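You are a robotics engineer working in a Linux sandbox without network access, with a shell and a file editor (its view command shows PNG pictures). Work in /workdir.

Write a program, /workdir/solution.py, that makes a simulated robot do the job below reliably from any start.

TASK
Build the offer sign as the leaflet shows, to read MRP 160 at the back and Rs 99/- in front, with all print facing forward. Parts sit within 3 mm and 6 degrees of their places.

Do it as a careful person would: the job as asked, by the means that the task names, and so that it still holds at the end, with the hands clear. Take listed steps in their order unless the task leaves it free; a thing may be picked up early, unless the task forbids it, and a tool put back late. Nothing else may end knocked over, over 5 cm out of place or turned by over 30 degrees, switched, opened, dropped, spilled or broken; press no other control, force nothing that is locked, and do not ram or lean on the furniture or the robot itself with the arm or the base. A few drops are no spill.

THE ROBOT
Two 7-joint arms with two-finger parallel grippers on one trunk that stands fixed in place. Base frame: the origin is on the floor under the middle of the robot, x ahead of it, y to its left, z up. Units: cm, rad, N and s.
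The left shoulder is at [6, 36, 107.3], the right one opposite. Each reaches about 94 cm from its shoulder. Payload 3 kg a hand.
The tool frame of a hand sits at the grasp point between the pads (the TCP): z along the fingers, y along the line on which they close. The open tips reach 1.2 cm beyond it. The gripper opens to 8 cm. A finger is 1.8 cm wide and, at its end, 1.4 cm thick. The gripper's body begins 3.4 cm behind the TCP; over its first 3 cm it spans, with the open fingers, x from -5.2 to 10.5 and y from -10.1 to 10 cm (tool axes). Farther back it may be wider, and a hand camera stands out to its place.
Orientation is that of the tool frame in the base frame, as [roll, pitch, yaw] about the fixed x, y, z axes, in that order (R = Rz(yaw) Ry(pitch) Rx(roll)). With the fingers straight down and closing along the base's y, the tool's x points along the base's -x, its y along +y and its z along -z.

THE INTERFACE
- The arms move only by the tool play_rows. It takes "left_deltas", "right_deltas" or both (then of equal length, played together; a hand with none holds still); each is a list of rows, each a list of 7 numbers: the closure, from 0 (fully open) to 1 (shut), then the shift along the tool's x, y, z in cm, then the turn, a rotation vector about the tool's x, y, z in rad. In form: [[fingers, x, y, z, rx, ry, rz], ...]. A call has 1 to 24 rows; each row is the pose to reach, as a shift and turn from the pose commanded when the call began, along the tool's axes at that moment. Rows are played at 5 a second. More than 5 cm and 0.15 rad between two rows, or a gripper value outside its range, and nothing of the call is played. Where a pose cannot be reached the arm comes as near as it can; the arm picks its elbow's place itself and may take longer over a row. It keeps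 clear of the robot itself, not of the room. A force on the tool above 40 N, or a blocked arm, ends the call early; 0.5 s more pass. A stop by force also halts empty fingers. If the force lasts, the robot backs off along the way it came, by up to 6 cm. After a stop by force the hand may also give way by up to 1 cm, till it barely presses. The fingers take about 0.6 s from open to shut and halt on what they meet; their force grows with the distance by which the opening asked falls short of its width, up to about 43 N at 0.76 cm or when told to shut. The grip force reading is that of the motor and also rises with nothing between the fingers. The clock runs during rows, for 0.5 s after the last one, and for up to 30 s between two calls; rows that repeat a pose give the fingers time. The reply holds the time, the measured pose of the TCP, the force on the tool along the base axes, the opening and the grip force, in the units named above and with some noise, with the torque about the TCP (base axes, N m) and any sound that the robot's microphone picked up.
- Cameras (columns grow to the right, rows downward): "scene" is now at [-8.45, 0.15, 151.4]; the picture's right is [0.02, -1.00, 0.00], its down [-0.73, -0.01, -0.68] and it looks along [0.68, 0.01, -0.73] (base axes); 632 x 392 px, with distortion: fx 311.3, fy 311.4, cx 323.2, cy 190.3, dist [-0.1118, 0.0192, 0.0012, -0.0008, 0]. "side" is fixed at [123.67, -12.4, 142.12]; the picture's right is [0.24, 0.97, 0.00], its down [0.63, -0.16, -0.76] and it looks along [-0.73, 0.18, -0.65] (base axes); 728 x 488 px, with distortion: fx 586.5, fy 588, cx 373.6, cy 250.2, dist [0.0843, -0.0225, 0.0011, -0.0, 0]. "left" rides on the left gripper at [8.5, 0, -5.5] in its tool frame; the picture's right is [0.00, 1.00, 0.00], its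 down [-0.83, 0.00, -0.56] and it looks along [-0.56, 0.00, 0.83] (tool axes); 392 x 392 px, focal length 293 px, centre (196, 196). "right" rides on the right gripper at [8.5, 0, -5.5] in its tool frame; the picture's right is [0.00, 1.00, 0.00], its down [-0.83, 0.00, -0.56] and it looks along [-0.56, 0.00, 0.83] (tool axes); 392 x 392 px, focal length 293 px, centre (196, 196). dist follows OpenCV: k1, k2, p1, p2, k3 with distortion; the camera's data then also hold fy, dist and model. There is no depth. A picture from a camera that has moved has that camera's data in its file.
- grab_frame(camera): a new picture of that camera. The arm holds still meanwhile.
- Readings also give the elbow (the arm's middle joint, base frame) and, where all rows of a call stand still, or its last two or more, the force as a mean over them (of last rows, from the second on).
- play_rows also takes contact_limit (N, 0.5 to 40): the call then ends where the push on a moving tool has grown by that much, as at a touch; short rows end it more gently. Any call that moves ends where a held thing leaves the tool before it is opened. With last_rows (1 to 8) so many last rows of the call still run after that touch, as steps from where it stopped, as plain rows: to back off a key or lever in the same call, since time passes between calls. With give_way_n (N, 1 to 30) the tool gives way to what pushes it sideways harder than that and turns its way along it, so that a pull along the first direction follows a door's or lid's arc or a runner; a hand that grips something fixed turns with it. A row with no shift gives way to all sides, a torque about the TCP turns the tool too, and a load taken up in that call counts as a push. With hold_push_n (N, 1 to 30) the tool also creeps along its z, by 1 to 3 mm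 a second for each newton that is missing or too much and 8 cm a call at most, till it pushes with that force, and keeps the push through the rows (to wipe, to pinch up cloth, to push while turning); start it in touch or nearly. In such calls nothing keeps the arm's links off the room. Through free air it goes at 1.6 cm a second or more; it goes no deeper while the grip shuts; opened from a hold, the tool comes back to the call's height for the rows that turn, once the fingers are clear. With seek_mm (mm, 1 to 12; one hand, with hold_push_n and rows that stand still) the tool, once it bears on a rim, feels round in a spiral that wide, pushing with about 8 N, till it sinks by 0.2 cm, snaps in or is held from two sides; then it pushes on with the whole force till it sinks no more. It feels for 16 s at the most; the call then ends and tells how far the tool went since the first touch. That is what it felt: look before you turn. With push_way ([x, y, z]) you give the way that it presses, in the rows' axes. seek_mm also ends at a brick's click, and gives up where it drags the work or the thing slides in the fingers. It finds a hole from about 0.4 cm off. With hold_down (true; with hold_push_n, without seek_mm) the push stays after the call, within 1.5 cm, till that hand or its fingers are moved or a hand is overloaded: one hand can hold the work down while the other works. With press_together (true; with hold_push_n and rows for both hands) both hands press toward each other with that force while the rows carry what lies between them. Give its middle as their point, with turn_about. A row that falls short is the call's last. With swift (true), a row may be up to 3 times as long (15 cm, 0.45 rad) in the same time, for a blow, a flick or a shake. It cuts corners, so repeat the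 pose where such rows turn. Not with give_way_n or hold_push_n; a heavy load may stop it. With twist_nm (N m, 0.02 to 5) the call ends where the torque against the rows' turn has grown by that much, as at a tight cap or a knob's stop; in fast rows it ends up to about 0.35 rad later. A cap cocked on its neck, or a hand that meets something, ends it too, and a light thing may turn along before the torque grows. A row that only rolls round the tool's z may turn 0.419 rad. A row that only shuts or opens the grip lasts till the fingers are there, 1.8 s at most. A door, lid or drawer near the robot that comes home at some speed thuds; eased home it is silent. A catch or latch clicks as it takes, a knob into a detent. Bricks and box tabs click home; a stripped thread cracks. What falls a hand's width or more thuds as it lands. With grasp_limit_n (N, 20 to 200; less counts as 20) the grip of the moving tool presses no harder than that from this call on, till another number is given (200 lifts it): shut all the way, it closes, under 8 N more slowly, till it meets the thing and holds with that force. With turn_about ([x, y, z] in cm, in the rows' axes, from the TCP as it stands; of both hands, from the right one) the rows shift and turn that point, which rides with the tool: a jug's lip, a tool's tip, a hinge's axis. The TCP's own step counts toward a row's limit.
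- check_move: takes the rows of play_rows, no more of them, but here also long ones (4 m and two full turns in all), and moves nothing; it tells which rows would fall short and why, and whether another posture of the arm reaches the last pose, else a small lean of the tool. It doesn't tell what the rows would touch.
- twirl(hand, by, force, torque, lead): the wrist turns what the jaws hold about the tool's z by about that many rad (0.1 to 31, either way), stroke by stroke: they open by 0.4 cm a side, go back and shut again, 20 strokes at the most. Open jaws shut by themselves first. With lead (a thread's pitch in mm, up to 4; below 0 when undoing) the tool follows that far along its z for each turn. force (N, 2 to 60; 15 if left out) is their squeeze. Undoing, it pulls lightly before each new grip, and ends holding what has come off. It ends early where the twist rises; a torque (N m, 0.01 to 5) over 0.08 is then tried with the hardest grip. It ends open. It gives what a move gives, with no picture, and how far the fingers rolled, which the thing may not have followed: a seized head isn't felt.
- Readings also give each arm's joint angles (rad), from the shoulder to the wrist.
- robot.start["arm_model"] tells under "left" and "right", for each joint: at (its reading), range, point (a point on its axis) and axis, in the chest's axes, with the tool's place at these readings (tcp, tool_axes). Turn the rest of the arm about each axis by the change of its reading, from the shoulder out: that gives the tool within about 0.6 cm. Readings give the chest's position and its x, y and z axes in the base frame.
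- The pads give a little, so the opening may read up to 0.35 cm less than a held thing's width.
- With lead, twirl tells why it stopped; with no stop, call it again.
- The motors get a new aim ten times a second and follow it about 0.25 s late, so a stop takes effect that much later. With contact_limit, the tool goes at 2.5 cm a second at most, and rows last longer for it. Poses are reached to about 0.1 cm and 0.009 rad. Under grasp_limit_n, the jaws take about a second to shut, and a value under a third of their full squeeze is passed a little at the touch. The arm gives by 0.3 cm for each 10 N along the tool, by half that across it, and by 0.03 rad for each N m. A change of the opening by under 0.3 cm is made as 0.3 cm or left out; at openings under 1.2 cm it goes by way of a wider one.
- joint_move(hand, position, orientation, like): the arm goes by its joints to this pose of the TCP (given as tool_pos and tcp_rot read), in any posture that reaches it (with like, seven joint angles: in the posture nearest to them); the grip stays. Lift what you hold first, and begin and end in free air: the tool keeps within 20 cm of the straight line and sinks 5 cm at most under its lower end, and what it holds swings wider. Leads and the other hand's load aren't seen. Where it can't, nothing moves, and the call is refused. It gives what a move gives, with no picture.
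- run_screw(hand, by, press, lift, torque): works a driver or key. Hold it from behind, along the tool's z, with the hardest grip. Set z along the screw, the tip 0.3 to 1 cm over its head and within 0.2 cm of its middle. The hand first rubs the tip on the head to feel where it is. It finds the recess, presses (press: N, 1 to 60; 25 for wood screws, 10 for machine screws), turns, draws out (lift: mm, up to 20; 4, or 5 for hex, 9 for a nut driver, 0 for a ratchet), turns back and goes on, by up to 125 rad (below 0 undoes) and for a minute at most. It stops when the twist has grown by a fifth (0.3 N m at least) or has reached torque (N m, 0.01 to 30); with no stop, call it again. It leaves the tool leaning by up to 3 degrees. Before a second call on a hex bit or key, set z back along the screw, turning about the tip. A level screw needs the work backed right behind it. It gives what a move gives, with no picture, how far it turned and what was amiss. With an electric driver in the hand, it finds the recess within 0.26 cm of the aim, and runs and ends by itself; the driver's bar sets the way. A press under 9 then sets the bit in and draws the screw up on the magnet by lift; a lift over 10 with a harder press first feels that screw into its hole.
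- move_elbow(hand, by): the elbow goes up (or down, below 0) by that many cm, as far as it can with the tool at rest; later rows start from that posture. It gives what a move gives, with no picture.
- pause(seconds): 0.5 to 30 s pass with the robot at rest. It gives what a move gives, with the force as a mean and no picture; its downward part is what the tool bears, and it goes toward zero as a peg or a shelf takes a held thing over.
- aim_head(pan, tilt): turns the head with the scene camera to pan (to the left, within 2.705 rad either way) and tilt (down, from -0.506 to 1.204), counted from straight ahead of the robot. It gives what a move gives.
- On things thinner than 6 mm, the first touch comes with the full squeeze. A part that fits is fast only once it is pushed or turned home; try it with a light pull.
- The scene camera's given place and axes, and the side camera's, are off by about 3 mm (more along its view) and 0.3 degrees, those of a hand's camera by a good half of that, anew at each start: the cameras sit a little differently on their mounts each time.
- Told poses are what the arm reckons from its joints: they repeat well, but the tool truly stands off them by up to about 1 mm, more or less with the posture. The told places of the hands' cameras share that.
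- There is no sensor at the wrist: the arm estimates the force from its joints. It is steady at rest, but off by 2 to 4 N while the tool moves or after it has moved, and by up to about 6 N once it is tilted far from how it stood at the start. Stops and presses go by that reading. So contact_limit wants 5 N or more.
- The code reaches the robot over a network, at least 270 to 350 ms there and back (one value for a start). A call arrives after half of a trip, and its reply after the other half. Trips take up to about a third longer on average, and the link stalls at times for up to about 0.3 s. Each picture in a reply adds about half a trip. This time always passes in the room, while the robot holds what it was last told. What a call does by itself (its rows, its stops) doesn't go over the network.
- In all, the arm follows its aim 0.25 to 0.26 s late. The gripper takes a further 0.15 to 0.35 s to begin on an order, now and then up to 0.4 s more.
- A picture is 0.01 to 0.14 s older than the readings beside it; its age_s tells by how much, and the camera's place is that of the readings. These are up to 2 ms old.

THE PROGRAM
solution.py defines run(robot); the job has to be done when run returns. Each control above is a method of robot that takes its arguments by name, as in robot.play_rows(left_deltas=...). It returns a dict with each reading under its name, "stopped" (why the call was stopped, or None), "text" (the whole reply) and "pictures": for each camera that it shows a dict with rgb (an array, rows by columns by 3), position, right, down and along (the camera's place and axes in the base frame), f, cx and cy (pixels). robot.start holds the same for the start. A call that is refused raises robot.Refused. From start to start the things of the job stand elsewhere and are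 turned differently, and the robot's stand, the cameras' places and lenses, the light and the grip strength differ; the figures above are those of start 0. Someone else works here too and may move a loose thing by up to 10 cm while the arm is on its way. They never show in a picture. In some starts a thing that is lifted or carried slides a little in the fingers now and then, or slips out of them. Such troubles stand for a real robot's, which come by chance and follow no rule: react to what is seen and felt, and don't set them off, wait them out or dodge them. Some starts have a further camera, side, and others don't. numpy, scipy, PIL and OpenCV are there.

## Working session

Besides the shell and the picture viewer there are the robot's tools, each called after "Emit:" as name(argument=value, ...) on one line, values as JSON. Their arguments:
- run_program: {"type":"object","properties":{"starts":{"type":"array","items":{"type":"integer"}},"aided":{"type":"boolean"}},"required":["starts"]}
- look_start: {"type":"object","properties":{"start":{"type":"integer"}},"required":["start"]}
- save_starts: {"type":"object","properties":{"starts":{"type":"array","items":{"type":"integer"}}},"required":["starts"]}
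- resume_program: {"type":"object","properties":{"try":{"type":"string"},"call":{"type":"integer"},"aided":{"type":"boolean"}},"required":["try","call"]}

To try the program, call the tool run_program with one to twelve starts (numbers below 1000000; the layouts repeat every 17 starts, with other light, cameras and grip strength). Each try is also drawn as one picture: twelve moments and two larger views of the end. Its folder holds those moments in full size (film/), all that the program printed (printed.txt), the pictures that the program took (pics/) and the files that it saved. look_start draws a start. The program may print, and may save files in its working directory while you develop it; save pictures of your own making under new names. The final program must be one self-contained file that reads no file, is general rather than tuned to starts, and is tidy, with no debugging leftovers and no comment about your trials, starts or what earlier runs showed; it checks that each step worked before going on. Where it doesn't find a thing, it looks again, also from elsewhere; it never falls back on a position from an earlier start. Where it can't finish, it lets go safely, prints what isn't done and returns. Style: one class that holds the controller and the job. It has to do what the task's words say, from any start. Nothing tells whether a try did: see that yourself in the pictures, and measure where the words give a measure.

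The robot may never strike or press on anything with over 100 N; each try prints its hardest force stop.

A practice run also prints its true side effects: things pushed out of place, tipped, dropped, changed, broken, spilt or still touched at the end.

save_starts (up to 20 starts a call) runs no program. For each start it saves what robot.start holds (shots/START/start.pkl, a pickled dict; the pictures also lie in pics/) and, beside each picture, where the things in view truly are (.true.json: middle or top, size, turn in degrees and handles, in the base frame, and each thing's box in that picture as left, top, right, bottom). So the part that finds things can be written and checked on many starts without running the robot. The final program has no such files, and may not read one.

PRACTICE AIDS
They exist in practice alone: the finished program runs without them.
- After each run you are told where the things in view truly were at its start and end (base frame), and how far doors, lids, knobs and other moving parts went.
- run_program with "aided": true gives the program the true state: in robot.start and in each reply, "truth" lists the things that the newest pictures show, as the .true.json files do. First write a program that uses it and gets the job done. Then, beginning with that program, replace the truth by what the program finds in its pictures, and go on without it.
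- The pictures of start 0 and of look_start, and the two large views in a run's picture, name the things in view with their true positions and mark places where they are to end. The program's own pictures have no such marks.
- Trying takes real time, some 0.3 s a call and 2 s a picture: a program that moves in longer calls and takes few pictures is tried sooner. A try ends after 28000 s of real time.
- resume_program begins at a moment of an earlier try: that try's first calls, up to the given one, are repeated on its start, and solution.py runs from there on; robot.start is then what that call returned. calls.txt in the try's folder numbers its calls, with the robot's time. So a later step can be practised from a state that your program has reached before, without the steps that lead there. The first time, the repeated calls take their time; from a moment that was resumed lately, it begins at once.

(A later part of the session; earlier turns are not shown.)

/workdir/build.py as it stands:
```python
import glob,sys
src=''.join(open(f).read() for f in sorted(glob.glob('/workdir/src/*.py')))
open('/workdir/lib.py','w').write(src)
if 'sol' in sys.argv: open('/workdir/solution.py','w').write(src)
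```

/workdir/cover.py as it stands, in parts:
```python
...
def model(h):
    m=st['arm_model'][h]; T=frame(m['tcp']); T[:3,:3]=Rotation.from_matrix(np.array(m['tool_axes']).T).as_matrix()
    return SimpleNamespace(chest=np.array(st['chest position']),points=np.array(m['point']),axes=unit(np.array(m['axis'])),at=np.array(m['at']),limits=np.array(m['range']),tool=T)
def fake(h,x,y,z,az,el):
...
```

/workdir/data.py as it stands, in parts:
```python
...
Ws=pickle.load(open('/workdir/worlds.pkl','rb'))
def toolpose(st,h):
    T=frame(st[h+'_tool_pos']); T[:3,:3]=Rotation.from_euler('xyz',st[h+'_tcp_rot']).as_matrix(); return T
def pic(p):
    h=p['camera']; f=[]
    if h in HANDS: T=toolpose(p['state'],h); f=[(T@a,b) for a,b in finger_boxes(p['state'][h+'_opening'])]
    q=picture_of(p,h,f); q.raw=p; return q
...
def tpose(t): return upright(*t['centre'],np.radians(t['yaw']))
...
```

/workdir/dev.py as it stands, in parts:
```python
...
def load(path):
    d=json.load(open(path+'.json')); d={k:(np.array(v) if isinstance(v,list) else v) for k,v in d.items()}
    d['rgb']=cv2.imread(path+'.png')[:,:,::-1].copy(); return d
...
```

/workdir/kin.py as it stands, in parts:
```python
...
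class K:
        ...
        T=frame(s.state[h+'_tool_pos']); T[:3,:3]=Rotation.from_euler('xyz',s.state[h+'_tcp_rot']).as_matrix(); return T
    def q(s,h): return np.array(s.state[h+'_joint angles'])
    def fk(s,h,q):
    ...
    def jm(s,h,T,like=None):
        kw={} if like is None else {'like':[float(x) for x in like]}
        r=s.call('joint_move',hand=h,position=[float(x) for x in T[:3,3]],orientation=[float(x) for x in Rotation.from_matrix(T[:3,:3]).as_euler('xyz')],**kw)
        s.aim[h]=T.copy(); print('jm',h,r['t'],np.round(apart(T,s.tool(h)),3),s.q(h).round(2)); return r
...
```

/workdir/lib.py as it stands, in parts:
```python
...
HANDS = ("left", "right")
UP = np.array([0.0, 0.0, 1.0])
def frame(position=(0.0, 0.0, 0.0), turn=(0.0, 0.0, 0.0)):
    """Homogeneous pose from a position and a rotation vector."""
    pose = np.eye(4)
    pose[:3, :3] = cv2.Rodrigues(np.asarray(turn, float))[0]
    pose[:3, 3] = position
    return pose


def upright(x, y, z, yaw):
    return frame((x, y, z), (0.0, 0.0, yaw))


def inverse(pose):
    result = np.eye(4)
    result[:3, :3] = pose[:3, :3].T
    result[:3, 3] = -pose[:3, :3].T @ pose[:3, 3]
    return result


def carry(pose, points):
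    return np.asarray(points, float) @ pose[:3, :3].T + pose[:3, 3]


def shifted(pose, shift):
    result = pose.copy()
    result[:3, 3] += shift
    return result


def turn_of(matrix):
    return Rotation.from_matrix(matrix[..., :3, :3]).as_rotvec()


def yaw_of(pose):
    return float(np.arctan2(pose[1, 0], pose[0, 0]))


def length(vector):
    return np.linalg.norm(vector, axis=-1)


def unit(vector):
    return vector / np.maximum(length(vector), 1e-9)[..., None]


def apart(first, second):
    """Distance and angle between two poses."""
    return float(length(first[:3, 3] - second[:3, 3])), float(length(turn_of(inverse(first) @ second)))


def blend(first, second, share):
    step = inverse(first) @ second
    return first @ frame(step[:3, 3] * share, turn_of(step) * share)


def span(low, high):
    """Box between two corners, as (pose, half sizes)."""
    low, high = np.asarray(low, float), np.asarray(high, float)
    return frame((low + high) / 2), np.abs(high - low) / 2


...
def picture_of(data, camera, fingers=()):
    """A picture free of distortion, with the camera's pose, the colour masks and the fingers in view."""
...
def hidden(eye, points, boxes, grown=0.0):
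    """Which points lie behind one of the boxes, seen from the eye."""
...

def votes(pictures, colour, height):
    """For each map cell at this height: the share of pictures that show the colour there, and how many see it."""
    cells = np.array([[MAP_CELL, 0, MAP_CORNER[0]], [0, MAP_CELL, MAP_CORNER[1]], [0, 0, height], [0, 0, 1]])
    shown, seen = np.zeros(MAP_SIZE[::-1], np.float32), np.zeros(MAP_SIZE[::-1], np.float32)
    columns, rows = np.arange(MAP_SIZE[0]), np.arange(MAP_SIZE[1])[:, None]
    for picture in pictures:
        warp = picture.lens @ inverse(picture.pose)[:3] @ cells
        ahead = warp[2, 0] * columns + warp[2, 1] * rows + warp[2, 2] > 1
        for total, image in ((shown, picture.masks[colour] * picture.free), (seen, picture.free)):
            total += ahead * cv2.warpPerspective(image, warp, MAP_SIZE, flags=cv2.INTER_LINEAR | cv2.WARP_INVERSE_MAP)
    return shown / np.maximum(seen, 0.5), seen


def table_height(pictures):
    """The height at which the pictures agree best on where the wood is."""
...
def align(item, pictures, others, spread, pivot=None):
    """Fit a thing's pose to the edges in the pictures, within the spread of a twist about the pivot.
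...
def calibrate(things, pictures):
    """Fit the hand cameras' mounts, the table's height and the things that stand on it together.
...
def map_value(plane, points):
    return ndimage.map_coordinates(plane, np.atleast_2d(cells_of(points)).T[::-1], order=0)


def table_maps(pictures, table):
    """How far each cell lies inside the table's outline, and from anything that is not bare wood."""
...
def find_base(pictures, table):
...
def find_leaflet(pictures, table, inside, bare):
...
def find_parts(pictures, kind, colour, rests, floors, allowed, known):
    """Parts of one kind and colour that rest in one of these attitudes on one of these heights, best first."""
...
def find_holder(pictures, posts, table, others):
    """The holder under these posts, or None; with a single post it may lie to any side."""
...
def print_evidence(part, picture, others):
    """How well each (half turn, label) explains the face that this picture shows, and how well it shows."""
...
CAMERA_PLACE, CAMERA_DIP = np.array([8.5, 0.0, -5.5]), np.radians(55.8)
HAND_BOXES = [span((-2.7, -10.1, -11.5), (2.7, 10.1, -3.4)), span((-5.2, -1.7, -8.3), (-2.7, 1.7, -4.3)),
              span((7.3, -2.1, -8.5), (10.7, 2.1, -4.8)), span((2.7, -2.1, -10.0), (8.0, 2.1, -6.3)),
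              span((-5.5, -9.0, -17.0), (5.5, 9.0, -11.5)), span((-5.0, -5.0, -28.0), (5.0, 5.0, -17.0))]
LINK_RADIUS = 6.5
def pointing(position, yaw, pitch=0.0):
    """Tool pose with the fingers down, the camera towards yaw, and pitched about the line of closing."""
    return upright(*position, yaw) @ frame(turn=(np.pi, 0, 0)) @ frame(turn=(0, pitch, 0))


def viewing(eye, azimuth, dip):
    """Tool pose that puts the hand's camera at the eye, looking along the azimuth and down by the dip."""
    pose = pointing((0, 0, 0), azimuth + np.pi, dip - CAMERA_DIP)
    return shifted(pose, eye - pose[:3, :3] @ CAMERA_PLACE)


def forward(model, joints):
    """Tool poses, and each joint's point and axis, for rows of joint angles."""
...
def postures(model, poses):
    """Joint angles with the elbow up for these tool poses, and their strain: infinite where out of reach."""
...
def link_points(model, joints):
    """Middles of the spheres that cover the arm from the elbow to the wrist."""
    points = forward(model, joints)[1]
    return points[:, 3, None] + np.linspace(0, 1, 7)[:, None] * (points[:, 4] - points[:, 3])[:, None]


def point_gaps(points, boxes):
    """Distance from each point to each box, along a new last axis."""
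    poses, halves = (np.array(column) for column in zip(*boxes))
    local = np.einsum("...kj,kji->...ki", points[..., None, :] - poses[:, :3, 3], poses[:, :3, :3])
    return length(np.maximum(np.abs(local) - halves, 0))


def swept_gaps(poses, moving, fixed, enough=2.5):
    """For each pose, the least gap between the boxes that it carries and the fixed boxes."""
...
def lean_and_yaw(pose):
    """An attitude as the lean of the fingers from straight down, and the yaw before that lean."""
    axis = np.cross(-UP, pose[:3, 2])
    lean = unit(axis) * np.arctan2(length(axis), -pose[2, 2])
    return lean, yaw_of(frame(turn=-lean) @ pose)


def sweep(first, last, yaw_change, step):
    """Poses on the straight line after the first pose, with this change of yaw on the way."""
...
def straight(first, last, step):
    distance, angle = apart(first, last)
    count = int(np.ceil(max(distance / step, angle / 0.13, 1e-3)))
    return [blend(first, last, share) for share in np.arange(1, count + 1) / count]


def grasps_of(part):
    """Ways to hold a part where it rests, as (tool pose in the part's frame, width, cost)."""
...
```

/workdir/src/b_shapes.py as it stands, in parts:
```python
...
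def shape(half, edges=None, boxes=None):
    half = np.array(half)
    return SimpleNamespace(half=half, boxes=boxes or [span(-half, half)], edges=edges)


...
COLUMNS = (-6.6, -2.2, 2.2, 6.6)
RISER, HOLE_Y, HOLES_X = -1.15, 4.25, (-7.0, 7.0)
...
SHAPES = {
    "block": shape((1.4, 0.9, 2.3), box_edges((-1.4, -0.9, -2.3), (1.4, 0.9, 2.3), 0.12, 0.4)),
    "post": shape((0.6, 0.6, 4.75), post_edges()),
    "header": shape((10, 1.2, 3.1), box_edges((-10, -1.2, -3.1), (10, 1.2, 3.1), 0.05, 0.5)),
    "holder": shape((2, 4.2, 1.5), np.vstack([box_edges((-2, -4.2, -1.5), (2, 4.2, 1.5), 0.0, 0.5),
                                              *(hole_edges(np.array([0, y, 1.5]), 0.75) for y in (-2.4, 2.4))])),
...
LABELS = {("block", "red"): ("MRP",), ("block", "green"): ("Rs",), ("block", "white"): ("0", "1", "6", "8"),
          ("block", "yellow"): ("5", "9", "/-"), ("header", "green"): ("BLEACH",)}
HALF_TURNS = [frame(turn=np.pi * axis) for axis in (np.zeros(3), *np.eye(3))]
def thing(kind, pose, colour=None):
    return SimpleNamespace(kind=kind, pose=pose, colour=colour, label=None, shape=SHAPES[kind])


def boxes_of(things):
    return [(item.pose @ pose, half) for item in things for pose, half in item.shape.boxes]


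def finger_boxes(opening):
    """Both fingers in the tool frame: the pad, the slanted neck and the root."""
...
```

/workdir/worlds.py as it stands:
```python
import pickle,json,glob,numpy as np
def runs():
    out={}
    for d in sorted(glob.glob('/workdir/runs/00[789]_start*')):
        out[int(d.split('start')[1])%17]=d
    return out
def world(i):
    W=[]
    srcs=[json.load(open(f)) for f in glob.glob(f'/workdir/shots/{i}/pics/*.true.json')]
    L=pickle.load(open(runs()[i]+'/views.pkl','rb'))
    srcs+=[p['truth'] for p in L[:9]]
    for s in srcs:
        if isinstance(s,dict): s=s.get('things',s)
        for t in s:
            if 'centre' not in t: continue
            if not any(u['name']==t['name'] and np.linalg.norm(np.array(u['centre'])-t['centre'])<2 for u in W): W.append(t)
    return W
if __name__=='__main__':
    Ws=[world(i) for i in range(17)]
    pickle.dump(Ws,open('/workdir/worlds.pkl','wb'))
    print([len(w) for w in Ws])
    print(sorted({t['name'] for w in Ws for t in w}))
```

View /workdir/v/a.png

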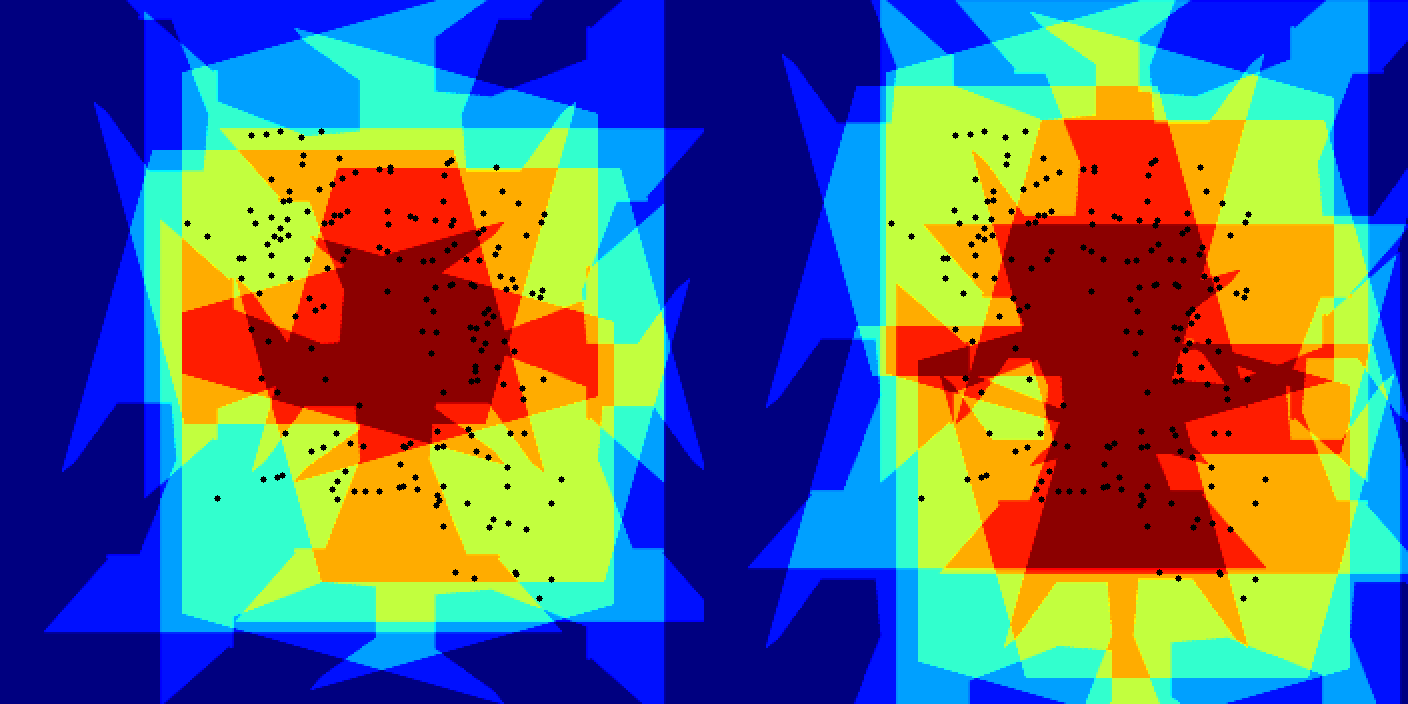

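```bash
cd /workdir && cat > src/e_job.py <<'E'


LINES = ((("MRP", "red"), ("1", "white"), ("6", "white"), ("0", "white")),
         (("Rs", "green"), ("9", "yellow"), ("9", "yellow"), ("/-", "yellow")))
STANDING, LYING = [np.eye(4)], [frame(turn=(np.pi / 2, 0, 0)), frame(turn=(0, np.pi / 2, 0))]
PARKS = {"left": pointing((30, 36, 118), np.pi), "right": pointing((34, -40, 112), np.pi)}
# Places of a hand's camera that together cover the work area from all sides: x, y, z and azimuth in degrees.
VIEWS = {"right": ((28, -6, 110, 0), (52, -10, 110, 0), (74, -22, 110, 90), (84, -8, 110, 180), (56, -14, 110, 180),
                   (38, -24, 110, 90)),
         "left": ((40, 20, 112, -90), (58, 14, 112, 180), (88, 14, 112, 180), (76, 24, 112, -90), (62, 12, 112, 0))}
LEFT_LIMIT = span((-50, 49, 0), (150, 80, 200))
HOVER = 6.0


def leaflet_steps():
    """The places on the base in the leaflet's order, each with the depth to which its part goes in."""
    steps = [("block", colour, label, (x, y, top + 1.1), 1.2)
             for (y, top), line in zip(ROWS, LINES) for x, (label, colour) in zip(COLUMNS, line)]
    steps += [("post", "grey", "post", (x, HOLE_Y, 4.65), 3.0) for x in HOLES_X]
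    steps += [("header", "green", "BLEACH", (0, HOLE_Y, 10.7), 1.8)]
    return [SimpleNamespace(kind=kind, colour=colour, label=label, pose=frame(place), depth=depth, part=None)
            for kind, colour, label, place, depth in steps]


def moved(item, pose):
    return SimpleNamespace(**{**vars(item), "pose": pose})


def lean_cost(poses):
    return (np.arccos(np.clip(-poses[..., 2, 2], -1, 1)) / 0.35) ** 2


class SignBuilder:
    """Finds the parts with the hands' cameras and builds the sign. Any setback raises RuntimeError."""

    def __init__(self, robot):
        self.robot, self.state = robot, robot.start
        self.models = {hand: self.arm_model(hand) for hand in HANDS}
        self.mounts = {hand: np.eye(4) for hand in HANDS}
        self.closure = {hand: 0.0 for hand in HANDS}
        self.hand, self.held = None, None
        self.table = self.base = self.leaflet = self.holder = self.inside = self.bare = None
        self.parts, self.slots = [], leaflet_steps()

    # Readings and the model of the arms

    def arm_model(self, hand):
        data = self.state["arm_model"][hand]
        axes = Rotation.from_matrix(np.array(data["tool_axes"]).T).as_rotvec()
        return SimpleNamespace(chest=np.array(self.state["chest position"]), points=np.array(data["point"]),
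                               axes=unit(np.array(data["axis"])), at=np.array(data["at"]),
                               limits=np.array(data["range"]), tool=frame(data["tcp"], axes))

    def tool(self, hand):
        turn = Rotation.from_euler("xyz", self.state[hand + "_tcp_rot"]).as_rotvec()
        return frame(self.state[hand + "_tool_pos"], turn)

    def opening(self, hand):
        return self.state[hand + "_opening"]

    def things(self):
        return [item for item in (self.base, self.leaflet, self.holder) if item] + self.parts

    def boxes_but(self, *left_out):
        return boxes_of(item for item in self.things() if not any(item is other for other in left_out))

    def room(self, hand):
        """What is in a hand's way besides the things: the table, the wall and the parked arm."""
        other = HANDS[1 - HANDS.index(hand)]
        model = self.models[other]
        if not hasattr(model, "parked"):
            links = link_points(model, postures(model, PARKS[other][None])[0])[0]
            model.parked = ([(PARKS[other] @ pose, half + 1.5) for pose, half in HAND_BOXES + finger_boxes(8.0)]
                            + [(frame(link), np.full(3, LINK_RADIUS + 1.5)) for link in links])
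        table = [] if self.table is None else [span((10, -80, self.table - 20), (150, 80, self.table))]
        return [LEFT_LIMIT, *model.parked, *table]

    def reach_cost(self, hand, poses, fixed):
        """Strain of the arm at each pose; infinite where it cannot get there with its links clear."""
        joints, strain = postures(self.models[hand], poses)
        clear = point_gaps(link_points(self.models[hand], joints), fixed).min((1, 2)) > LINK_RADIUS + 0.5
        return joints, np.where(clear, strain, np.inf)

    def pose_cost(self, hand, poses, opening, boxes, least, rise=HOVER):
        """Cost of standing at each pose after coming straight down; infinite where the hand has no room."""
        fixed = boxes + self.room(hand)
        gaps = np.minimum(swept_gaps(poses, finger_boxes(opening), fixed), swept_gaps(poses, HAND_BOXES, fixed) - 0.1)
        costs, roomy = np.full(len(poses), np.inf), gaps > least
        if roomy.any():
            above = poses[roomy]
            above[:, 2, 3] += rise
            strain = self.reach_cost(hand, np.concatenate([poses[roomy], above]), fixed)[1].reshape(2, -1).max(0)
            costs[roomy] = strain + 2 * np.maximum(0.8 - gaps[roomy], 0)
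        return costs

    # Moving

    def play(self, hand, poses, **options):
        """Go through the poses; returns whether the arm was stopped on the way."""
        while poses:
            origin, rows = inverse(self.tool(hand)), []
            for pose in poses[:24]:
                turn = turn_of(origin @ pose)
                if rows and length(turn) > 2.0:
                    break
                rows.append([self.closure[hand], *(origin @ pose)[:3, 3].tolist(), *turn.tolist()])
            poses = poses[len(rows):]
            self.state = self.robot.play_rows(**{hand + "_deltas": rows}, **options)
            trace("play", hand, len(rows), options, self.state)
            if self.held and self.opening(hand) < self.held.width - 0.6:
                self.held = None
                raise RuntimeError("the part slipped out of the fingers")
            if self.state["stopped"]:
                return True
        return False

    def follow(self, hand, poses, **options):
        """Go through the poses in free air."""
        if self.play(hand, poses, **options):
            raise RuntimeError(f"the {hand} arm was stopped: {self.state['stopped']}")
        distance, angle = apart(self.tool(hand), poses[-1])
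        if distance > 1.0 or angle > 0.06:
            raise RuntimeError(f"the {hand} arm fell short of its aim")

    def line(self, hand, goal, step=3.0, **options):
        self.follow(hand, straight(self.tool(hand), goal, step), **options)

    def settle(self, hand, goal):
        """Take out what is left of the error of the pose."""
        for _ in range(3):
            distance, angle = apart(self.tool(hand), goal)
            if distance < 0.035 and angle < 0.004:
                break
            self.line(hand, goal)

    def set_opening(self, hand, opening):
        self.closure[hand] = float(np.clip(1 - opening / 8, 0, 1))
        self.play(hand, [self.tool(hand)] * 3)

    def routes(self, start, goal, step):
        """Ways to the goal, the low and short ones first: (straight up, across, straight down)."""
        change = (lean_and_yaw(goal)[1] - lean_and_yaw(start)[1] + np.pi) % (2 * np.pi) - np.pi
        lowest = min(start[2, 3], goal[2, 3])
        for detour, rise in itertools.product((False, True), (0, 2, 4, 6, 9, 12, 16, 21, 27)):
            first, last = (shifted(pose, max(lowest + rise - pose[2, 3], 0) * UP) for pose in (start, goal))
            for turn in (change, change - np.sign(change) * 2 * np.pi):
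                across = sweep(first, last, turn, step)
                if detour:
                    middle = pointing((55, 0, across[len(across) // 2][2, 3]), lean_and_yaw(first)[1] + turn / 2)
                    across = sweep(first, middle, turn / 2, step) + sweep(middle, last, turn / 2, step)
                yield [straight(start, first, step), across, straight(last, goal, step)]

    def route(self, hand, start, goal):
        """The first way to the goal that the arm can take with room to spare, or None."""
        opening = max(self.opening(hand), 8 * (1 - self.closure[hand]))
        moving, fixed = HAND_BOXES + finger_boxes(opening), self.boxes_but(self.held and self.held.part) + self.room(hand)
        if self.held:
            moving = moving + boxes_of([moved(self.held.part, self.held.pose)])
        ends = swept_gaps(np.array([start, goal]), moving, fixed)
        for up, across, down in self.routes(start, goal, 3.0 if self.held else 4.5):
            level = [up[-1], *across]
            level += [blend(one, two, share) for one, two in zip(level, across) for share in (1 / 3, 2 / 3)]
            if (swept_gaps(np.array(level), moving, fixed).min() < 1.5
                    or swept_gaps(np.array(up), moving, fixed).min() < min(ends[0] - 0.1, 0.5)
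                    or swept_gaps(np.array(down), moving, fixed).min() < min(ends[1] - 0.1, 0.5)):
                continue
            poses = up + across + down
            joints, strain = self.reach_cost(hand, np.array([start, *poses]), fixed)
            if np.isfinite(strain[len(up):]).all() and np.abs(np.diff(joints, axis=0)).max() < 0.7:
                return [pose for pose, before in zip(poses, [start] + poses) if max(apart(pose, before)) > 1e-6] or [goal]
        return None

    def travel(self, hand, goal, opening=None):
        """Bring a hand to a pose, clear of everything, with the other arm parked."""
        if self.hand not in (None, hand):
            self.travel(self.hand, PARKS[self.hand])
        self.hand = hand
        self.raise_elbow(hand)
        if opening is not None:
            self.closure[hand] = float(1 - opening / 8)
        poses = self.route(hand, self.tool(hand), goal)
        if poses is None:
            raise RuntimeError(f"no clear way for the {hand} arm")
        self.follow(hand, poses)

    def raise_elbow(self, hand):
        """The arm drifts sideways at its shoulder; bring it back to the posture that the plans assume."""
        joints, model, here = np.array(self.state[hand + "_joint angles"]), self.models[hand], self.tool(hand)
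        if self.held or abs(joints[2]) < 0.7:
            return
        goal = shifted(here, max((self.table or 0) + 22 - here[2, 3], 0) * UP)
        wanted, strain = postures(model, goal[None])
        if not np.isfinite(strain[0]):
            return
        self.line(hand, goal)
        joints = np.array(self.state[hand + "_joint angles"])
        passed = forward(model, np.linspace(joints, wanted[0], 12))[0]
        if swept_gaps(passed, HAND_BOXES + finger_boxes(8.0), self.boxes_but() + self.room(hand), 5).min() < 3:
            return
        try:
            self.state = self.robot.joint_move(hand=hand, position=goal[:3, 3].tolist(), like=wanted[0].tolist(),
                                               orientation=Rotation.from_matrix(goal[:3, :3]).as_euler("xyz").tolist())
            trace("joint_move", hand, joints, {}, self.state)
        except self.robot.Refused:
            pass

    def park_both(self):
        for hand in HANDS:
            here = self.tool(hand)
            self.line(hand, shifted(here, max(112 - here[2, 3], 0) * UP), 4.5)
            here = self.tool(hand)
            turn = (lean_and_yaw(PARKS[hand])[1] - lean_and_yaw(here)[1] + np.pi) % (2 * np.pi) - np.pi
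            self.follow(hand, sweep(here, PARKS[hand], turn, 4.5))

    # Looking

    def look(self, camera):
        reply = self.robot.grab_frame(camera=camera)
        data = reply["pictures"][camera]
        if camera not in HANDS:
            return keep(picture_of(data, camera), reply, self)
        fingers = [(self.tool(camera) @ pose, half) for pose, half in finger_boxes(self.opening(camera))]
        picture = picture_of(data, camera, fingers)
        picture.pose = picture.pose @ self.mounts[camera]
        return keep(picture, reply, self)

    def look_around(self, offset):
        """Pictures of the work area from all sides, from places shifted by the offset."""
        pictures = []
        for hand in sorted(VIEWS, key=lambda side: side != (self.hand or "right")):
            for *eye, azimuth in VIEWS[hand]:
                goal = viewing(np.add(eye, offset), np.radians(azimuth), np.radians(65))
                if self.view_from(hand, goal):
                    pictures.append(self.look(hand))
        return pictures

    def view_from(self, hand, goal):
        """Go to a place to look from, if there is a way to it."""
        if self.route(hand, self.tool(hand) if hand == self.hand else PARKS[hand], goal) is None:
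            return False
        self.travel(hand, goal, 8.0)
        return True

    def survey(self, offset=(0, 0, 0)):
        """Find everything anew."""
        pictures = self.look_around(offset)
        first = self.base is None
        if first:
            self.table = table_height(pictures)
        self.locate_base(pictures)
        if first:
            self.table = self.base.pose[2, 3] - 2.9
            self.refine_cameras([self.base], pictures)
        self.inside, self.bare = table_maps(pictures + [self.overview], self.table)
        self.leaflet = find_leaflet(pictures + [self.overview], self.table, self.inside, self.bare) or self.leaflet
        before = self.parts
        self.parts = [slot.part for slot in self.slots if slot.part]
        self.locate_standing(pictures)
        if first:
            self.refine_cameras([item for item in self.things() if item.kind not in ("leaflet", "post")], pictures)
        self.locate_fallen(pictures)
        for part in self.parts:
            self.recall(part, before)
            for picture in pictures:
                self.read(part, picture)
        self.read_closely()
        trace("survey", self)

    def refine_cameras(self, things, pictures):
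        corrections, rise = calibrate(things, pictures)
        self.mounts = {hand: self.mounts[hand] @ corrections[hand] for hand in HANDS}
        self.table += rise

    def locate_base(self, pictures):
        seated = [slot for slot in self.slots if slot.part]
        spread = (0.2, 0.2, 0.05, 0.001, 0.001, 0.02)
        if not self.base or align(self.base, pictures, boxes_of(slot.part for slot in seated), spread) < 0.6:
            base = find_base(pictures, self.table)
            if base is None:
                raise RuntimeError("the base is not to be seen")
            self.base = base
        for slot in seated:
            slot.part.pose = self.base.pose @ slot.pose
        for slot in seated:
            if not self.sits(slot, slot.part, pictures):
                slot.part = None

    def locate_standing(self, pictures):
        for kind, colour in (("header", "green"), *(key for key in LABELS if key[0] == "block")):
            self.parts += find_parts(pictures, kind, colour, STANDING, [self.table], self.inside > 0,
                                     [item for item in self.things() if item is not self.holder])
        if not self.lacking("post", "grey"):
            return
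        others = [item for item in self.things() if item is not self.holder]
        tops = find_parts(pictures, "post", "grey", STANDING, [self.table + 0.6], self.bare > 0, others)
        self.holder = find_holder(pictures, tops[:4], self.table, boxes_of(others)) or self.holder
        shine = votes(pictures, "grey", self.table + 10.1)[0]
        for y in (-2.4, 2.4) if self.holder else ():
            post = thing("post", self.holder.pose @ frame((0, y, 3.85)), "grey")
            quality = align(post, pictures, self.boxes_but(), (0.08, 0.08, 0.05, 0.002, 0.002, 0.001))
            if quality > 0.45 and map_value(shine, post.pose[:3, 3]) > 0.4:
                self.parts.append(post)

    def lacking(self, kind, colour):
        """How many more parts of this kind and colour the sign takes than are known."""
        return (sum((slot.kind, slot.colour) == (kind, colour) for slot in self.slots)
                - sum((part.kind, part.colour) == (kind, colour) for part in self.parts))

    def locate_fallen(self, pictures):
        pass

    def recall(self, part, before):
        """Keep what was read on a part that has not moved."""
        for old, turn in itertools.product(before, HALF_TURNS):
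            distance, angle = apart(part.pose @ turn, old.pose)
            if old.colour == part.colour and old.kind == part.kind and distance < 0.35 and angle < 0.08:
                part.pose, part.label, part.evidence = part.pose @ turn, old.label, old.evidence
                return

    def read(self, part, picture):
        """Add what a picture shows of a part's print. Once that is sure, name the part and turn its frame to it."""
        if part.label:
            return
        fits, clarity = print_evidence(part, picture, self.boxes_but(part))
        worth = np.minimum(clarity / 6, 1)[:, None] ** 2
        part.evidence = part.evidence + worth * (-np.log(1 - np.clip(fits, 0, 0.97) ** 2) - 0.3)
        second, best = np.sort(part.evidence.ravel())[-2:]
        if best > (0.7 if part.kind == "block" else 0.25) and best - second > 0.25:
            turn, index = np.unravel_index(part.evidence.argmax(), part.evidence.shape)
            part.pose, part.label = part.pose @ HALF_TURNS[turn], LABELS[part.kind, part.colour][index]

    def unmatched(self):
        """The open places for which no part is known."""
        labels, result = [part.label for part in self.loose()], []
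        for slot in self.slots:
            if not slot.part:
                labels.remove(slot.label) if slot.label in labels else result.append(slot)
        return result

    def loose(self):
        return [part for part in self.parts if not any(slot.part is part for slot in self.slots)]

    def read_closely(self):
        """Look at unread parts from nearby, as long as a part of their kind is wanted."""
        eyes = []
        for _ in range(24):
            wanted = {(slot.kind, slot.colour) for slot in self.unmatched()}
            unread = [part for part in self.parts if not part.label and (part.kind, part.colour) in wanted
                      and sum(owner is part for owner, _ in eyes) < 4]
            views = [(*view, part) for part in unread
                     for view in self.reading_views(part, [eye for owner, eye in eyes if owner is part])]
            for _, hand, goal, part in sorted(views, key=lambda view: -view[0])[:12]:
                if self.view_from(hand, goal):
                    break
            else:
                return
            eyes.append((part, carry(goal, CAMERA_PLACE)))
            picture = self.look(hand)
            for other in unread:
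                seen = moved(other, other.pose)
                if align(seen, [picture], self.boxes_but(other), (0.12, 0.12, 0.05, 0.002, 0.002, 0.02)) > 0.5:
                    other.pose = seen.pose
                    self.read(other, picture)

    def reading_views(self, part, used):
        """Good places to see the face that may bear the print, as (merit, hand, tool pose)."""
        half, others, views = part.shape.half, self.boxes_but(part), []
        for turn, index in ((HALF_TURNS[0], [0, 2]), (HALF_TURNS[3], [1, 3])):
            pose, hope = part.pose @ turn, np.clip(part.evidence[index].max(), -0.6, 0.1)
            face = carry(pose, [(x * half[0], -half[1], z * half[2]) for x in (-0.6, 0.6) for z in (-0.35, 0.2, 0.75)])
            for azimuth, rise, distance in itertools.product(np.radians(np.arange(0, 360, 20)),
                                                             np.radians((35, 45, 55, 65, 75)), (14, 18, 23)):
                way = np.array([-np.cos(azimuth) * np.cos(rise), -np.sin(azimuth) * np.cos(rise), np.sin(rise)])
                eye, frontal = face.mean(0) + distance * way, -way @ pose[:3, 1]
                if frontal < 0.25 or any(length(eye - other) < 6 for other in used):
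                    continue
                shown = 1 - hidden(eye, face, others, 0.2).mean()
                merit = min(293 * frontal / distance, 10) * shown ** 3 * np.exp(4 * hope) - distance / 100
                views += [(merit, viewing(eye, azimuth, rise + tip)) for tip in (0.2, -0.1) if merit > 1]
        result = []
        for hand in HANDS if views else ():
            costs = self.pose_cost(hand, np.array([pose for _, pose in views]), 8.0, self.boxes_but(), 1.6)
            ranked = [(merit - cost - 3 * (hand != self.hand) - 0.03 * apart(pose, self.tool(hand))[0], hand, pose)
                      for (merit, pose), cost in zip(views, costs) if np.isfinite(cost)]
            result += sorted(ranked, key=lambda view: -view[0])[:3]
        return result

    def sits(self, slot, part, pictures):
        """Whether the pictures show the part home in its place; its pose is fitted on the way."""
        part.pose = home = self.base.pose @ slot.pose
        quality = align(part, pictures, self.boxes_but(part), (0.08, 0.08, 0.4, 0.015, 0.015, 0.015))
        distance, angle = apart(part.pose, home)
        trace("sits", slot.label, quality, inverse(home) @ part.pose, self)
        return quality > 0.45 and distance < 0.27 and angle < 0.08

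    # Planning

    def holds(self, part, boxes):
        """The grasps that have room, cheapest first."""
        grasps, result = grasps_of(part), []
        for hand, width in itertools.product(HANDS, {grasp[1] for grasp in grasps}):
            some = [grasp for grasp in grasps if grasp[1] == width]
            poses = part.pose @ np.array([grasp[0] for grasp in some])
            costs = self.pose_cost(hand, poses, width + 0.5, boxes, 0.1)
            costs[swept_gaps(poses, HAND_BOXES, boxes_of([part])) < 0.3] = np.inf
            result += [SimpleNamespace(part=part, hand=hand, grasp=grasp, width=width,
                                       cost=own + cost + 0.4 * (hand != self.hand))
                       for (grasp, _, own), cost in zip(some, costs) if np.isfinite(cost)]
        return sorted(result, key=lambda hold: hold.cost)

    def pair(self, holds, goals, boxes, least, shorts, count):
        """Moves that set a held part down at one of the goals, or short of it, cheapest first."""
        moves, table = [], self.room(HANDS[0])[-1:]
        for hand, width in {(hold.hand, hold.width) for hold in holds}:
            some = [hold for hold in holds if (hold.hand, hold.width) == (hand, width)]
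            poses = goals[0] @ np.array([hold.grasp for hold in some])
            costs = np.array([hold.cost for hold in some]) + lean_cost(poses)
            costs[swept_gaps(poses, HAND_BOXES + finger_boxes(width), table) < 0.3] = np.inf
            options = [(some[index], costs[index] + short, goal, short) for index in np.argsort(costs)[:count]
                       if np.isfinite(costs[index]) for goal in goals for short in shorts]
            if not options:
                continue
            poses = np.array([shifted(goal, short * UP) @ hold.grasp for hold, _, goal, short in options])
            extra = self.pose_cost(hand, poses, width + 0.45, boxes, least)
            moves += [SimpleNamespace(**{**vars(hold), "cost": cost + more}, goal=goal)
                      for (hold, cost, goal, _), more in zip(options, extra) if np.isfinite(more)]
        return sorted(moves, key=lambda move: move.cost)

    def seating(self, part, slot, boxes, holds=None):
        """The best move of a part straight into its place, or None."""
        home = self.base.pose @ slot.pose
        goals, shorts = [home], (0.0, 0.3, 0.6) if part.kind == "block" else (0.0,)
        holds = self.holds(part, boxes) if holds is None else holds
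        if part.kind == "post":
            goals = [home @ frame(turn=yaw * UP) for yaw in np.radians(np.arange(0, 360, 15))]
            flipped = [goal @ HALF_TURNS[1] for goal in goals]
            moves = self.pair(holds, goals, boxes, 0.1, shorts, 12) + self.pair(holds, flipped, boxes, 0.1, shorts, 12)
        else:
            moves = self.pair(holds, goals, boxes, 0.0, shorts, 40)
        return min(moves, key=lambda move: move.cost, default=None)

    def free_goals(self, part, rest, boxes):
        """Poses in this attitude on the bare table with room all round, near the part and the base."""
        half = np.abs(rest[:3, :3]) @ part.shape.half
        spots = np.array(list(itertools.product(np.arange(30, 85, 3.0), np.arange(-24, 34, 3.0),
                                                [self.table + half[2]])))
        spots = spots[(map_value(self.bare, spots) > 2.5) & (map_value(self.inside, spots) > 4.0)]
        if not len(spots):
            return []
        room = np.minimum(point_gaps(spots, boxes).min(1), map_value(self.inside, spots))
        costs = (0.03 * length(spots - part.pose[:3, 3]) + 0.03 * length(spots - self.base.pose[:3, 3])
                 + 0.5 * np.maximum(7 - room, 0))
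        footprint, goals = np.array(list(itertools.product((-1, -0.5, 0, 0.5, 1), (-1, 1), [0]))) * half, []
        for spot in spots[np.argsort(costs)]:
            poses = np.array([upright(*spot, yaw) for yaw in yaw_of(self.base.pose) + np.radians(np.arange(0, 360, 30))])
            gaps = swept_gaps(poses @ rest, part.shape.boxes, boxes, 3.0)
            goals += [pose @ rest for pose, gap in zip(poses, gaps)
                      if gap > 2.8 and map_value(self.bare, carry(pose, footprint)).min() > 1.2]
            if len(goals) > 300:
                break
        return goals

    def staging(self, part, slot, later):
        """A move to a free spot from which the part can go to its place among the later boxes, or None."""
        boxes = self.boxes_but(part)
        holds, best = self.holds(part, boxes), None
        goals = self.free_goals(part, STANDING[0], boxes + later) if holds else []
        tried = []
        for move in self.pair(holds, goals, boxes, 0.3, (0.0,), 6) if goals else ():
            if len(tried) >= 24 or (best and move.cost + 1.0 > best.cost):
                break
            if sum(apart(move.goal, goal)[1] < 0.1 for goal in tried) >= 3 or any(goal is move.goal for goal in tried):
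                continue
            tried.append(move.goal)
            onward = self.seating(moved(part, move.goal), slot, later)
            if onward and (best is None or move.cost + onward.cost < best.cost):
                best = SimpleNamespace(**{**vars(move), "cost": move.cost + onward.cost})
        return best

    def boxes_at(self, slot, part):
        """What will stand around when this part's turn comes."""
        things, gone = [], [part]
        for earlier in self.slots[:[other is slot for other in self.slots].index(True)]:
            fitting = [other for other in self.loose() if other.label == earlier.label
                       and not any(other is one for one in gone)]
            if not earlier.part:
                gone += fitting[:1]
                things.append(thing(earlier.kind, self.base.pose @ earlier.pose))
        return self.boxes_but(*gone) + boxes_of(things)

    def next_move(self, slot):
        """The next move towards filling this place; its slot is None if it only sets a part down elsewhere."""
        parts = [part for part in self.loose() if part.label == slot.label]
        if not parts:
            raise RuntimeError(f"no {slot.kind} {slot.label} is to be seen")
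        direct = min(filter(None, (self.seating(part, slot, self.boxes_but(part)) for part in parts)),
                     key=lambda move: move.cost, default=None)
        if direct is None or direct.cost > 9:
            staged = min(filter(None, (self.staging(part, slot, self.boxes_but(part)) for part in parts)),
                         key=lambda move: move.cost, default=None)
            if staged and (direct is None or staged.cost + 2 < direct.cost):
                return staged, None
        if direct:
            return direct, slot
        raise RuntimeError(f"no way to take hold of the {slot.kind} {slot.label}")

    def early_move(self):
        """A move for a part that the growing sign would shut in, or None."""
        for slot in [slot for slot in self.slots if not slot.part][1:]:
            for part in [part for part in self.loose() if part.label == slot.label and part.kind != "post"]:
                later = self.boxes_at(slot, part)
                holds = self.holds(part, later)
                if not holds or holds[0].cost > 7:
                    move = self.staging(part, slot, later)
                    if move and (not holds or move.cost < holds[0].cost + 4):
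                        return move
        return None
E
python3 - <<'E'
s=open('/workdir/src/b_shapes.py').read()
s=s.replace('''    return SimpleNamespace(kind=kind, pose=pose, colour=colour, label=None, shape=SHAPES[kind])''','''    return SimpleNamespace(kind=kind, pose=pose, colour=colour, shape=SHAPES[kind],
                           label="post" if kind == "post" else None,
                           evidence=np.zeros((len(HALF_TURNS), len(LABELS.get((kind, colour), ())))))''')
open('/workdir/src/b_shapes.py','w').write(s)
E
cat > src/z_dev.py <<'E'


def trace(*args):
    pass


def keep(picture, reply, builder):
    return picture
E
python3 build.py && cat > plan1.py <<'E'
from data import *
import time,sys
LAB={'one':'1','six':'6','zero':'0','eight':'8','nine':'9','five':'5','stroke':'/-','red':'MRP','green':'Rs','header':'BLEACH','sign post':'post'}
def setup(i):
    st=pickle.load(open(f'shots/{i}/start.pkl','rb')); B=SignBuilder(SimpleNamespace(start=st)); B.table=74.0; B.hand='right'
    B.inside,B.bare=table_maps(views(i)[:9],74.0)
    for t in Ws[i]:
        n=t['name']
        if n=='sign base': B.base=thing('base',tpose(t))
        elif 'leaflet' in n: B.leaflet=thing('leaflet',tpose(t))
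        elif 'holder' in n: B.holder=thing('holder',tpose(t))
        elif [k for k in LAB if k in n]:
            kind='block' if 'block' in n else n.split()[1]; p=thing(kind,tpose(t),{'post':'grey','header':'green'}.get(kind,n.split()[0])); p.label=[v for k,v in LAB.items() if k in n][0]; B.parts.append(p)
    return B
def desc(m,slot):
    T=m.part.pose@m.grasp; return '%s%s:%s%d/w%.1f/c%.1f'%('' if slot else '*',m.part.label,m.hand[0],round(np.degrees(np.arccos(min(1,-T[2,2])))),m.width,m.cost)
def simulate(B):
    s=''
    def do(m,slot):
        nonlocal s
        s+=' '+desc(m,slot); h=m.hand; B.state=dict(B.state); B.state[h+'_opening']=m.width+1; B.closure[h]=1-(m.width+1)/8
        a=shifted(m.part.pose@m.grasp,HOVER*UP); b=shifted(m.goal@m.grasp,((slot.depth if slot else 0)+2.5)*UP)
        if B.route(h,B.last if h==B.hand else PARKS[h],a) is None: s+='[NOWAY1]'
        B.held=SimpleNamespace(part=m.part,pose=inverse(m.grasp),width=m.width)
        if B.route(h,m.part.pose@m.grasp,b) is None: s+='[NOWAY2]'
        B.held=None; m.part.pose=m.goal; B.hand=h; B.last=shifted(m.goal@m.grasp,HOVER*UP)
        if B.route(h,B.last,PARKS[h]) is None: s+='[NOPARK]'
        if slot: slot.part=m.part
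    B.last=PARKS['right']
    for _ in range(6):
        m=B.early_move()
        if not m: break
        s+=' EARLY'; do(m,None)
    for slot in B.slots:
        for _ in range(4):
            if slot.part: break
            try: do(*B.next_move(slot))
            except RuntimeError as e:
                s+=' FAIL(%s)'%slot.label; p=[p for p in B.loose() if p.label==slot.label][0]; p.pose=B.base.pose@slot.pose; slot.part=p
    return s
if __name__=='__main__':
    for i in map(int,sys.argv[1:]):
        B=setup(i); t0=time.time(); print(i,simulate(B),'t%.0f'%(time.time()-t0),flush=True)
E
export OMP_NUM_THREADS=1 OPENBLAS_NUM_THREADS=1; python3 plan1.py 0 1 2 3 4 5 6 7 8 > p1.txt 2>&1 & python3 plan1.py 9 10 11 12 13 14 15 16 > p2.txt 2>&1; wait; cat p1.txt p2.txt
```

```text
0  MRP:r20/w2.8/c4.4 1:r0/w1.8/c0.7 6:r0/w1.8/c1.4 0:r0/w1.8/c0.7 Rs:r0/w2.8/c1.2 9:r0/w1.8/c4.0 *9:r30/w2.8/c11.0 9:r0/w1.8/c3.8 */-:l0/w2.8/c6.0 /-:r0/w1.8/c4.3 post:l0/w1.2/c0.9 post:l0/w1.2/c1.1 FAIL(BLEACH) t15
1  MRP:r0/w1.8/c0.7 1:r0/w1.8/c0.7 6:r0/w1.8/c0.7 0:r0/w1.8/c0.7 Rs:l0/w2.8/c1.9 9:l0/w1.8/c4.5 9:r0/w1.8/c4.7 /-:l0/w1.8/c4.4 post:l0/w1.2/c0.5 post:l0/w1.2/c0.5 BLEACH:r0/w2.4/c1.6 t8
2  FAIL(MRP) 1:r0/w1.8/c1.2 6:r0/w1.8/c0.7 *0:r0/w2.8/c1.8 0:r0/w1.8/c0.7 Rs:l10/w2.8/c3.4 9:l0/w1.8/c3.8 9:l0/w1.8/c4.1 FAIL(/-) post:l0/w1.2/c0.5 post:l0/w1.2/c0.5 BLEACH:l0/w2.4/c2.9 t8
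3  MRP:r0/w1.8/c0.7 1:r0/w1.8/c1.0 6:l0/w1.8/c2.5 *0:r10/w1.8/c3.0 0:r0/w1.8/c0.7 Rs:l0/w2.8/c1.9 9:l0/w1.8/c3.8 9:r0/w1.8/c4.2 /-:r0/w1.8/c3.8 post:l0/w1.2/c0.9 post:l0/w1.2/c0.5 BLEACH:l0/w2.4/c1.5 t9
4  MRP:r0/w1.8/c0.9 1:r0/w1.8/c1.1 6:r20/w1.8/c4.1 0:r0/w1.8/c0.7 Rs:l0/w2.8/c1.9 9:l0/w1.8/c3.8 *9:r0/w2.8/c5.7 9:r0/w1.8/c3.8 FAIL(/-) post:l0/w1.2/c0.9 post:l0/w1.2/c0.5 BLEACH:l0/w2.4/c1.3 t11
5  MRP:r0/w1.8/c1.0 1:r0/w1.8/c0.7 6:r0/w1.8/c0.7 0:r0/w1.8/c1.2 Rs:r0/w2.8/c2.5 9:r0/w1.8/c3.8 *9:l0/w2.8/c5.6 9:l0/w1.8/c3.8 */-:l10/w2.8/c6.6 /-:l0/w1.8/c3.8 post:l0/w1.2/c0.5 post:l0/w1.2/c0.5 FAIL(BLEACH) t17
6  MRP:r0/w1.8/c0.7 1:r0/w1.8/c1.0 6:r0/w1.8/c0.7 0:l0/w1.8/c1.7 Rs:l0/w2.8/c1.4 9:r0/w1.8/c4.2 *9:l0/w2.8/c5.6 9:l0/w1.8/c3.8 /-:r0/w1.8/c4.7 post:l0/w1.2/c0.9 post:l0/w1.2/c0.5 BLEACH:l10/w2.4/c2.1 t11
7  MRP:r0/w1.8/c1.1 1:r10/w1.8/c2.1 FAIL(6) 0:r0/w1.8/c0.8 Rs:l0/w2.8/c1.5 9:r0/w1.8/c4.2 *9:r0/w2.8/c4.9 9:r0/w1.8/c3.8 /-:r0/w1.8/c3.8 post:l0/w1.2/c0.9 post:l0/w1.2/c0.5 BLEACH:l0/w2.4/c3.4 t12
8  MRP:r0/w1.8/c0.7 1:l0/w1.8/c1.2 FAIL(6) 0:r0/w1.8/c1.2 Rs:l0/w2.8/c2.0 9:l0/w1.8/c3.8 9:l0/w1.8/c3.8 /-:l0/w1.8/c3.8 post:l0/w1.2/c0.5 post:l0/w1.2/c0.5 BLEACH:l0/w2.4/c2.9 t7
9  MRP:r0/w2.8/c1.1 1:l0/w1.8/c1.5 6:l20/w1.8/c3.4 0:l0/w1.8/c1.9 Rs:r10/w2.8/c3.1 9:l0/w1.8/c4.3 *9:l0/w2.8/c5.6 9:l0/w1.8/c3.8 /-:l0/w1.8/c3.9 post:l0/w1.2/c0.5 post:l0/w1.2/c0.5 BLEACH:r0/w2.4/c1.4 t14
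10  MRP:l20/w1.8/c4.7 1:l0/w1.8/c0.8 6:r0/w1.8/c1.1 0:r0/w1.8/c0.9 Rs:l0/w2.8/c2.6 9:r0/w1.8/c4.2 9:r0/w1.8/c3.8 /-:r0/w1.8/c3.8 post:l0/w1.2/c0.9 post:l0/w1.2/c0.5 BLEACH:l0/w2.4/c1.8 t7
11  EARLY *6:r20/w2.8/c7.1 MRP:r0/w1.8/c0.7 1:r0/w1.8/c0.9 6:r0/w1.8/c0.7 0:r0/w1.8/c1.8 Rs:l0/w1.8/c4.3 9:l0/w1.8/c3.8 *9:l0/w2.8/c5.3 9:l0/w1.8/c3.8 */-:r0/w2.8/c5.4 /-:r0/w1.8/c3.8 post:l0/w1.2/c0.9 post:l0/w1.2/c1.0 BLEACH:l0/w2.4/c1.5 t19
12  MRP:r0/w1.8/c0.8 1:r0/w1.8/c0.7 6:r0/w1.8/c0.7 0:l0/w1.8/c1.2 Rs:l0/w2.8/c2.8 9:l0/w1.8/c3.9 9:r0/w1.8/c4.2 /-:r0/w1.8/c3.8 post:r0/w1.2/c0.5 post:l0/w1.2/c0.9 BLEACH:r0/w2.4/c1.8 t7
13  MRP:l0/w2.8/c1.6 1:l10/w1.8/c2.1 *6:l0/w2.8/c2.2 6:l0/w1.8/c0.7 0:l0/w1.8/c1.1 Rs:l0/w2.8/c1.2 9:l0/w1.8/c3.8 9:l0/w1.8/c4.0 /-:l0/w1.8/c3.8 post:l0/w1.2/c0.5 post:l0/w1.2/c0.5 BLEACH:r0/w2.4/c1.4 t8
14  MRP:r10/w1.8/c2.4 1:r0/w1.8/c1.1 6:r0/w1.8/c0.7 0:l20/w1.8/c4.4 Rs:l0/w2.8/c1.1 9:r0/w1.8/c4.2 9:r0/w1.8/c4.4 */-:l20/w2.8/c8.0 /-:l0/w1.8/c3.8 post:l0/w1.2/c0.5 post:l0/w1.2/c0.5 BLEACH:l0/w2.4/c1.1 t11
15  MRP:l0/w2.8/c1.8 1:r0/w1.8/c1.1 6:r0/w1.8/c0.7 0:r0/w1.8/c0.7 Rs:l10/w2.8/c2.5 9:l0/w1.8/c4.2 *9:l10/w2.8/c7.3 9:l0/w1.8/c3.8 */-:l10/w1.8/c6.3 /-:l0/w1.8/c3.8 post:l0/w1.2/c0.5 post:l0/w1.2/c0.5 BLEACH:l0/w2.4/c1.1 t14
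16  MRP:r0/w1.8/c0.7 1:r0/w1.8/c0.7 *6:l0/w2.8/c3.8 6:l0/w1.8/c0.7 0:l0/w1.8/c1.0 Rs:l20/w2.8/c4.1 9:r0/w1.8/c4.2 *9:r0/w2.8/c4.9 9:r0/w1.8/c3.8 /-:r0/w1.8/c3.8 post:l0/w1.2/c0.9 post:l10/w1.2/c1.3 BLEACH:l0/w2.4/c1.2 t14
```

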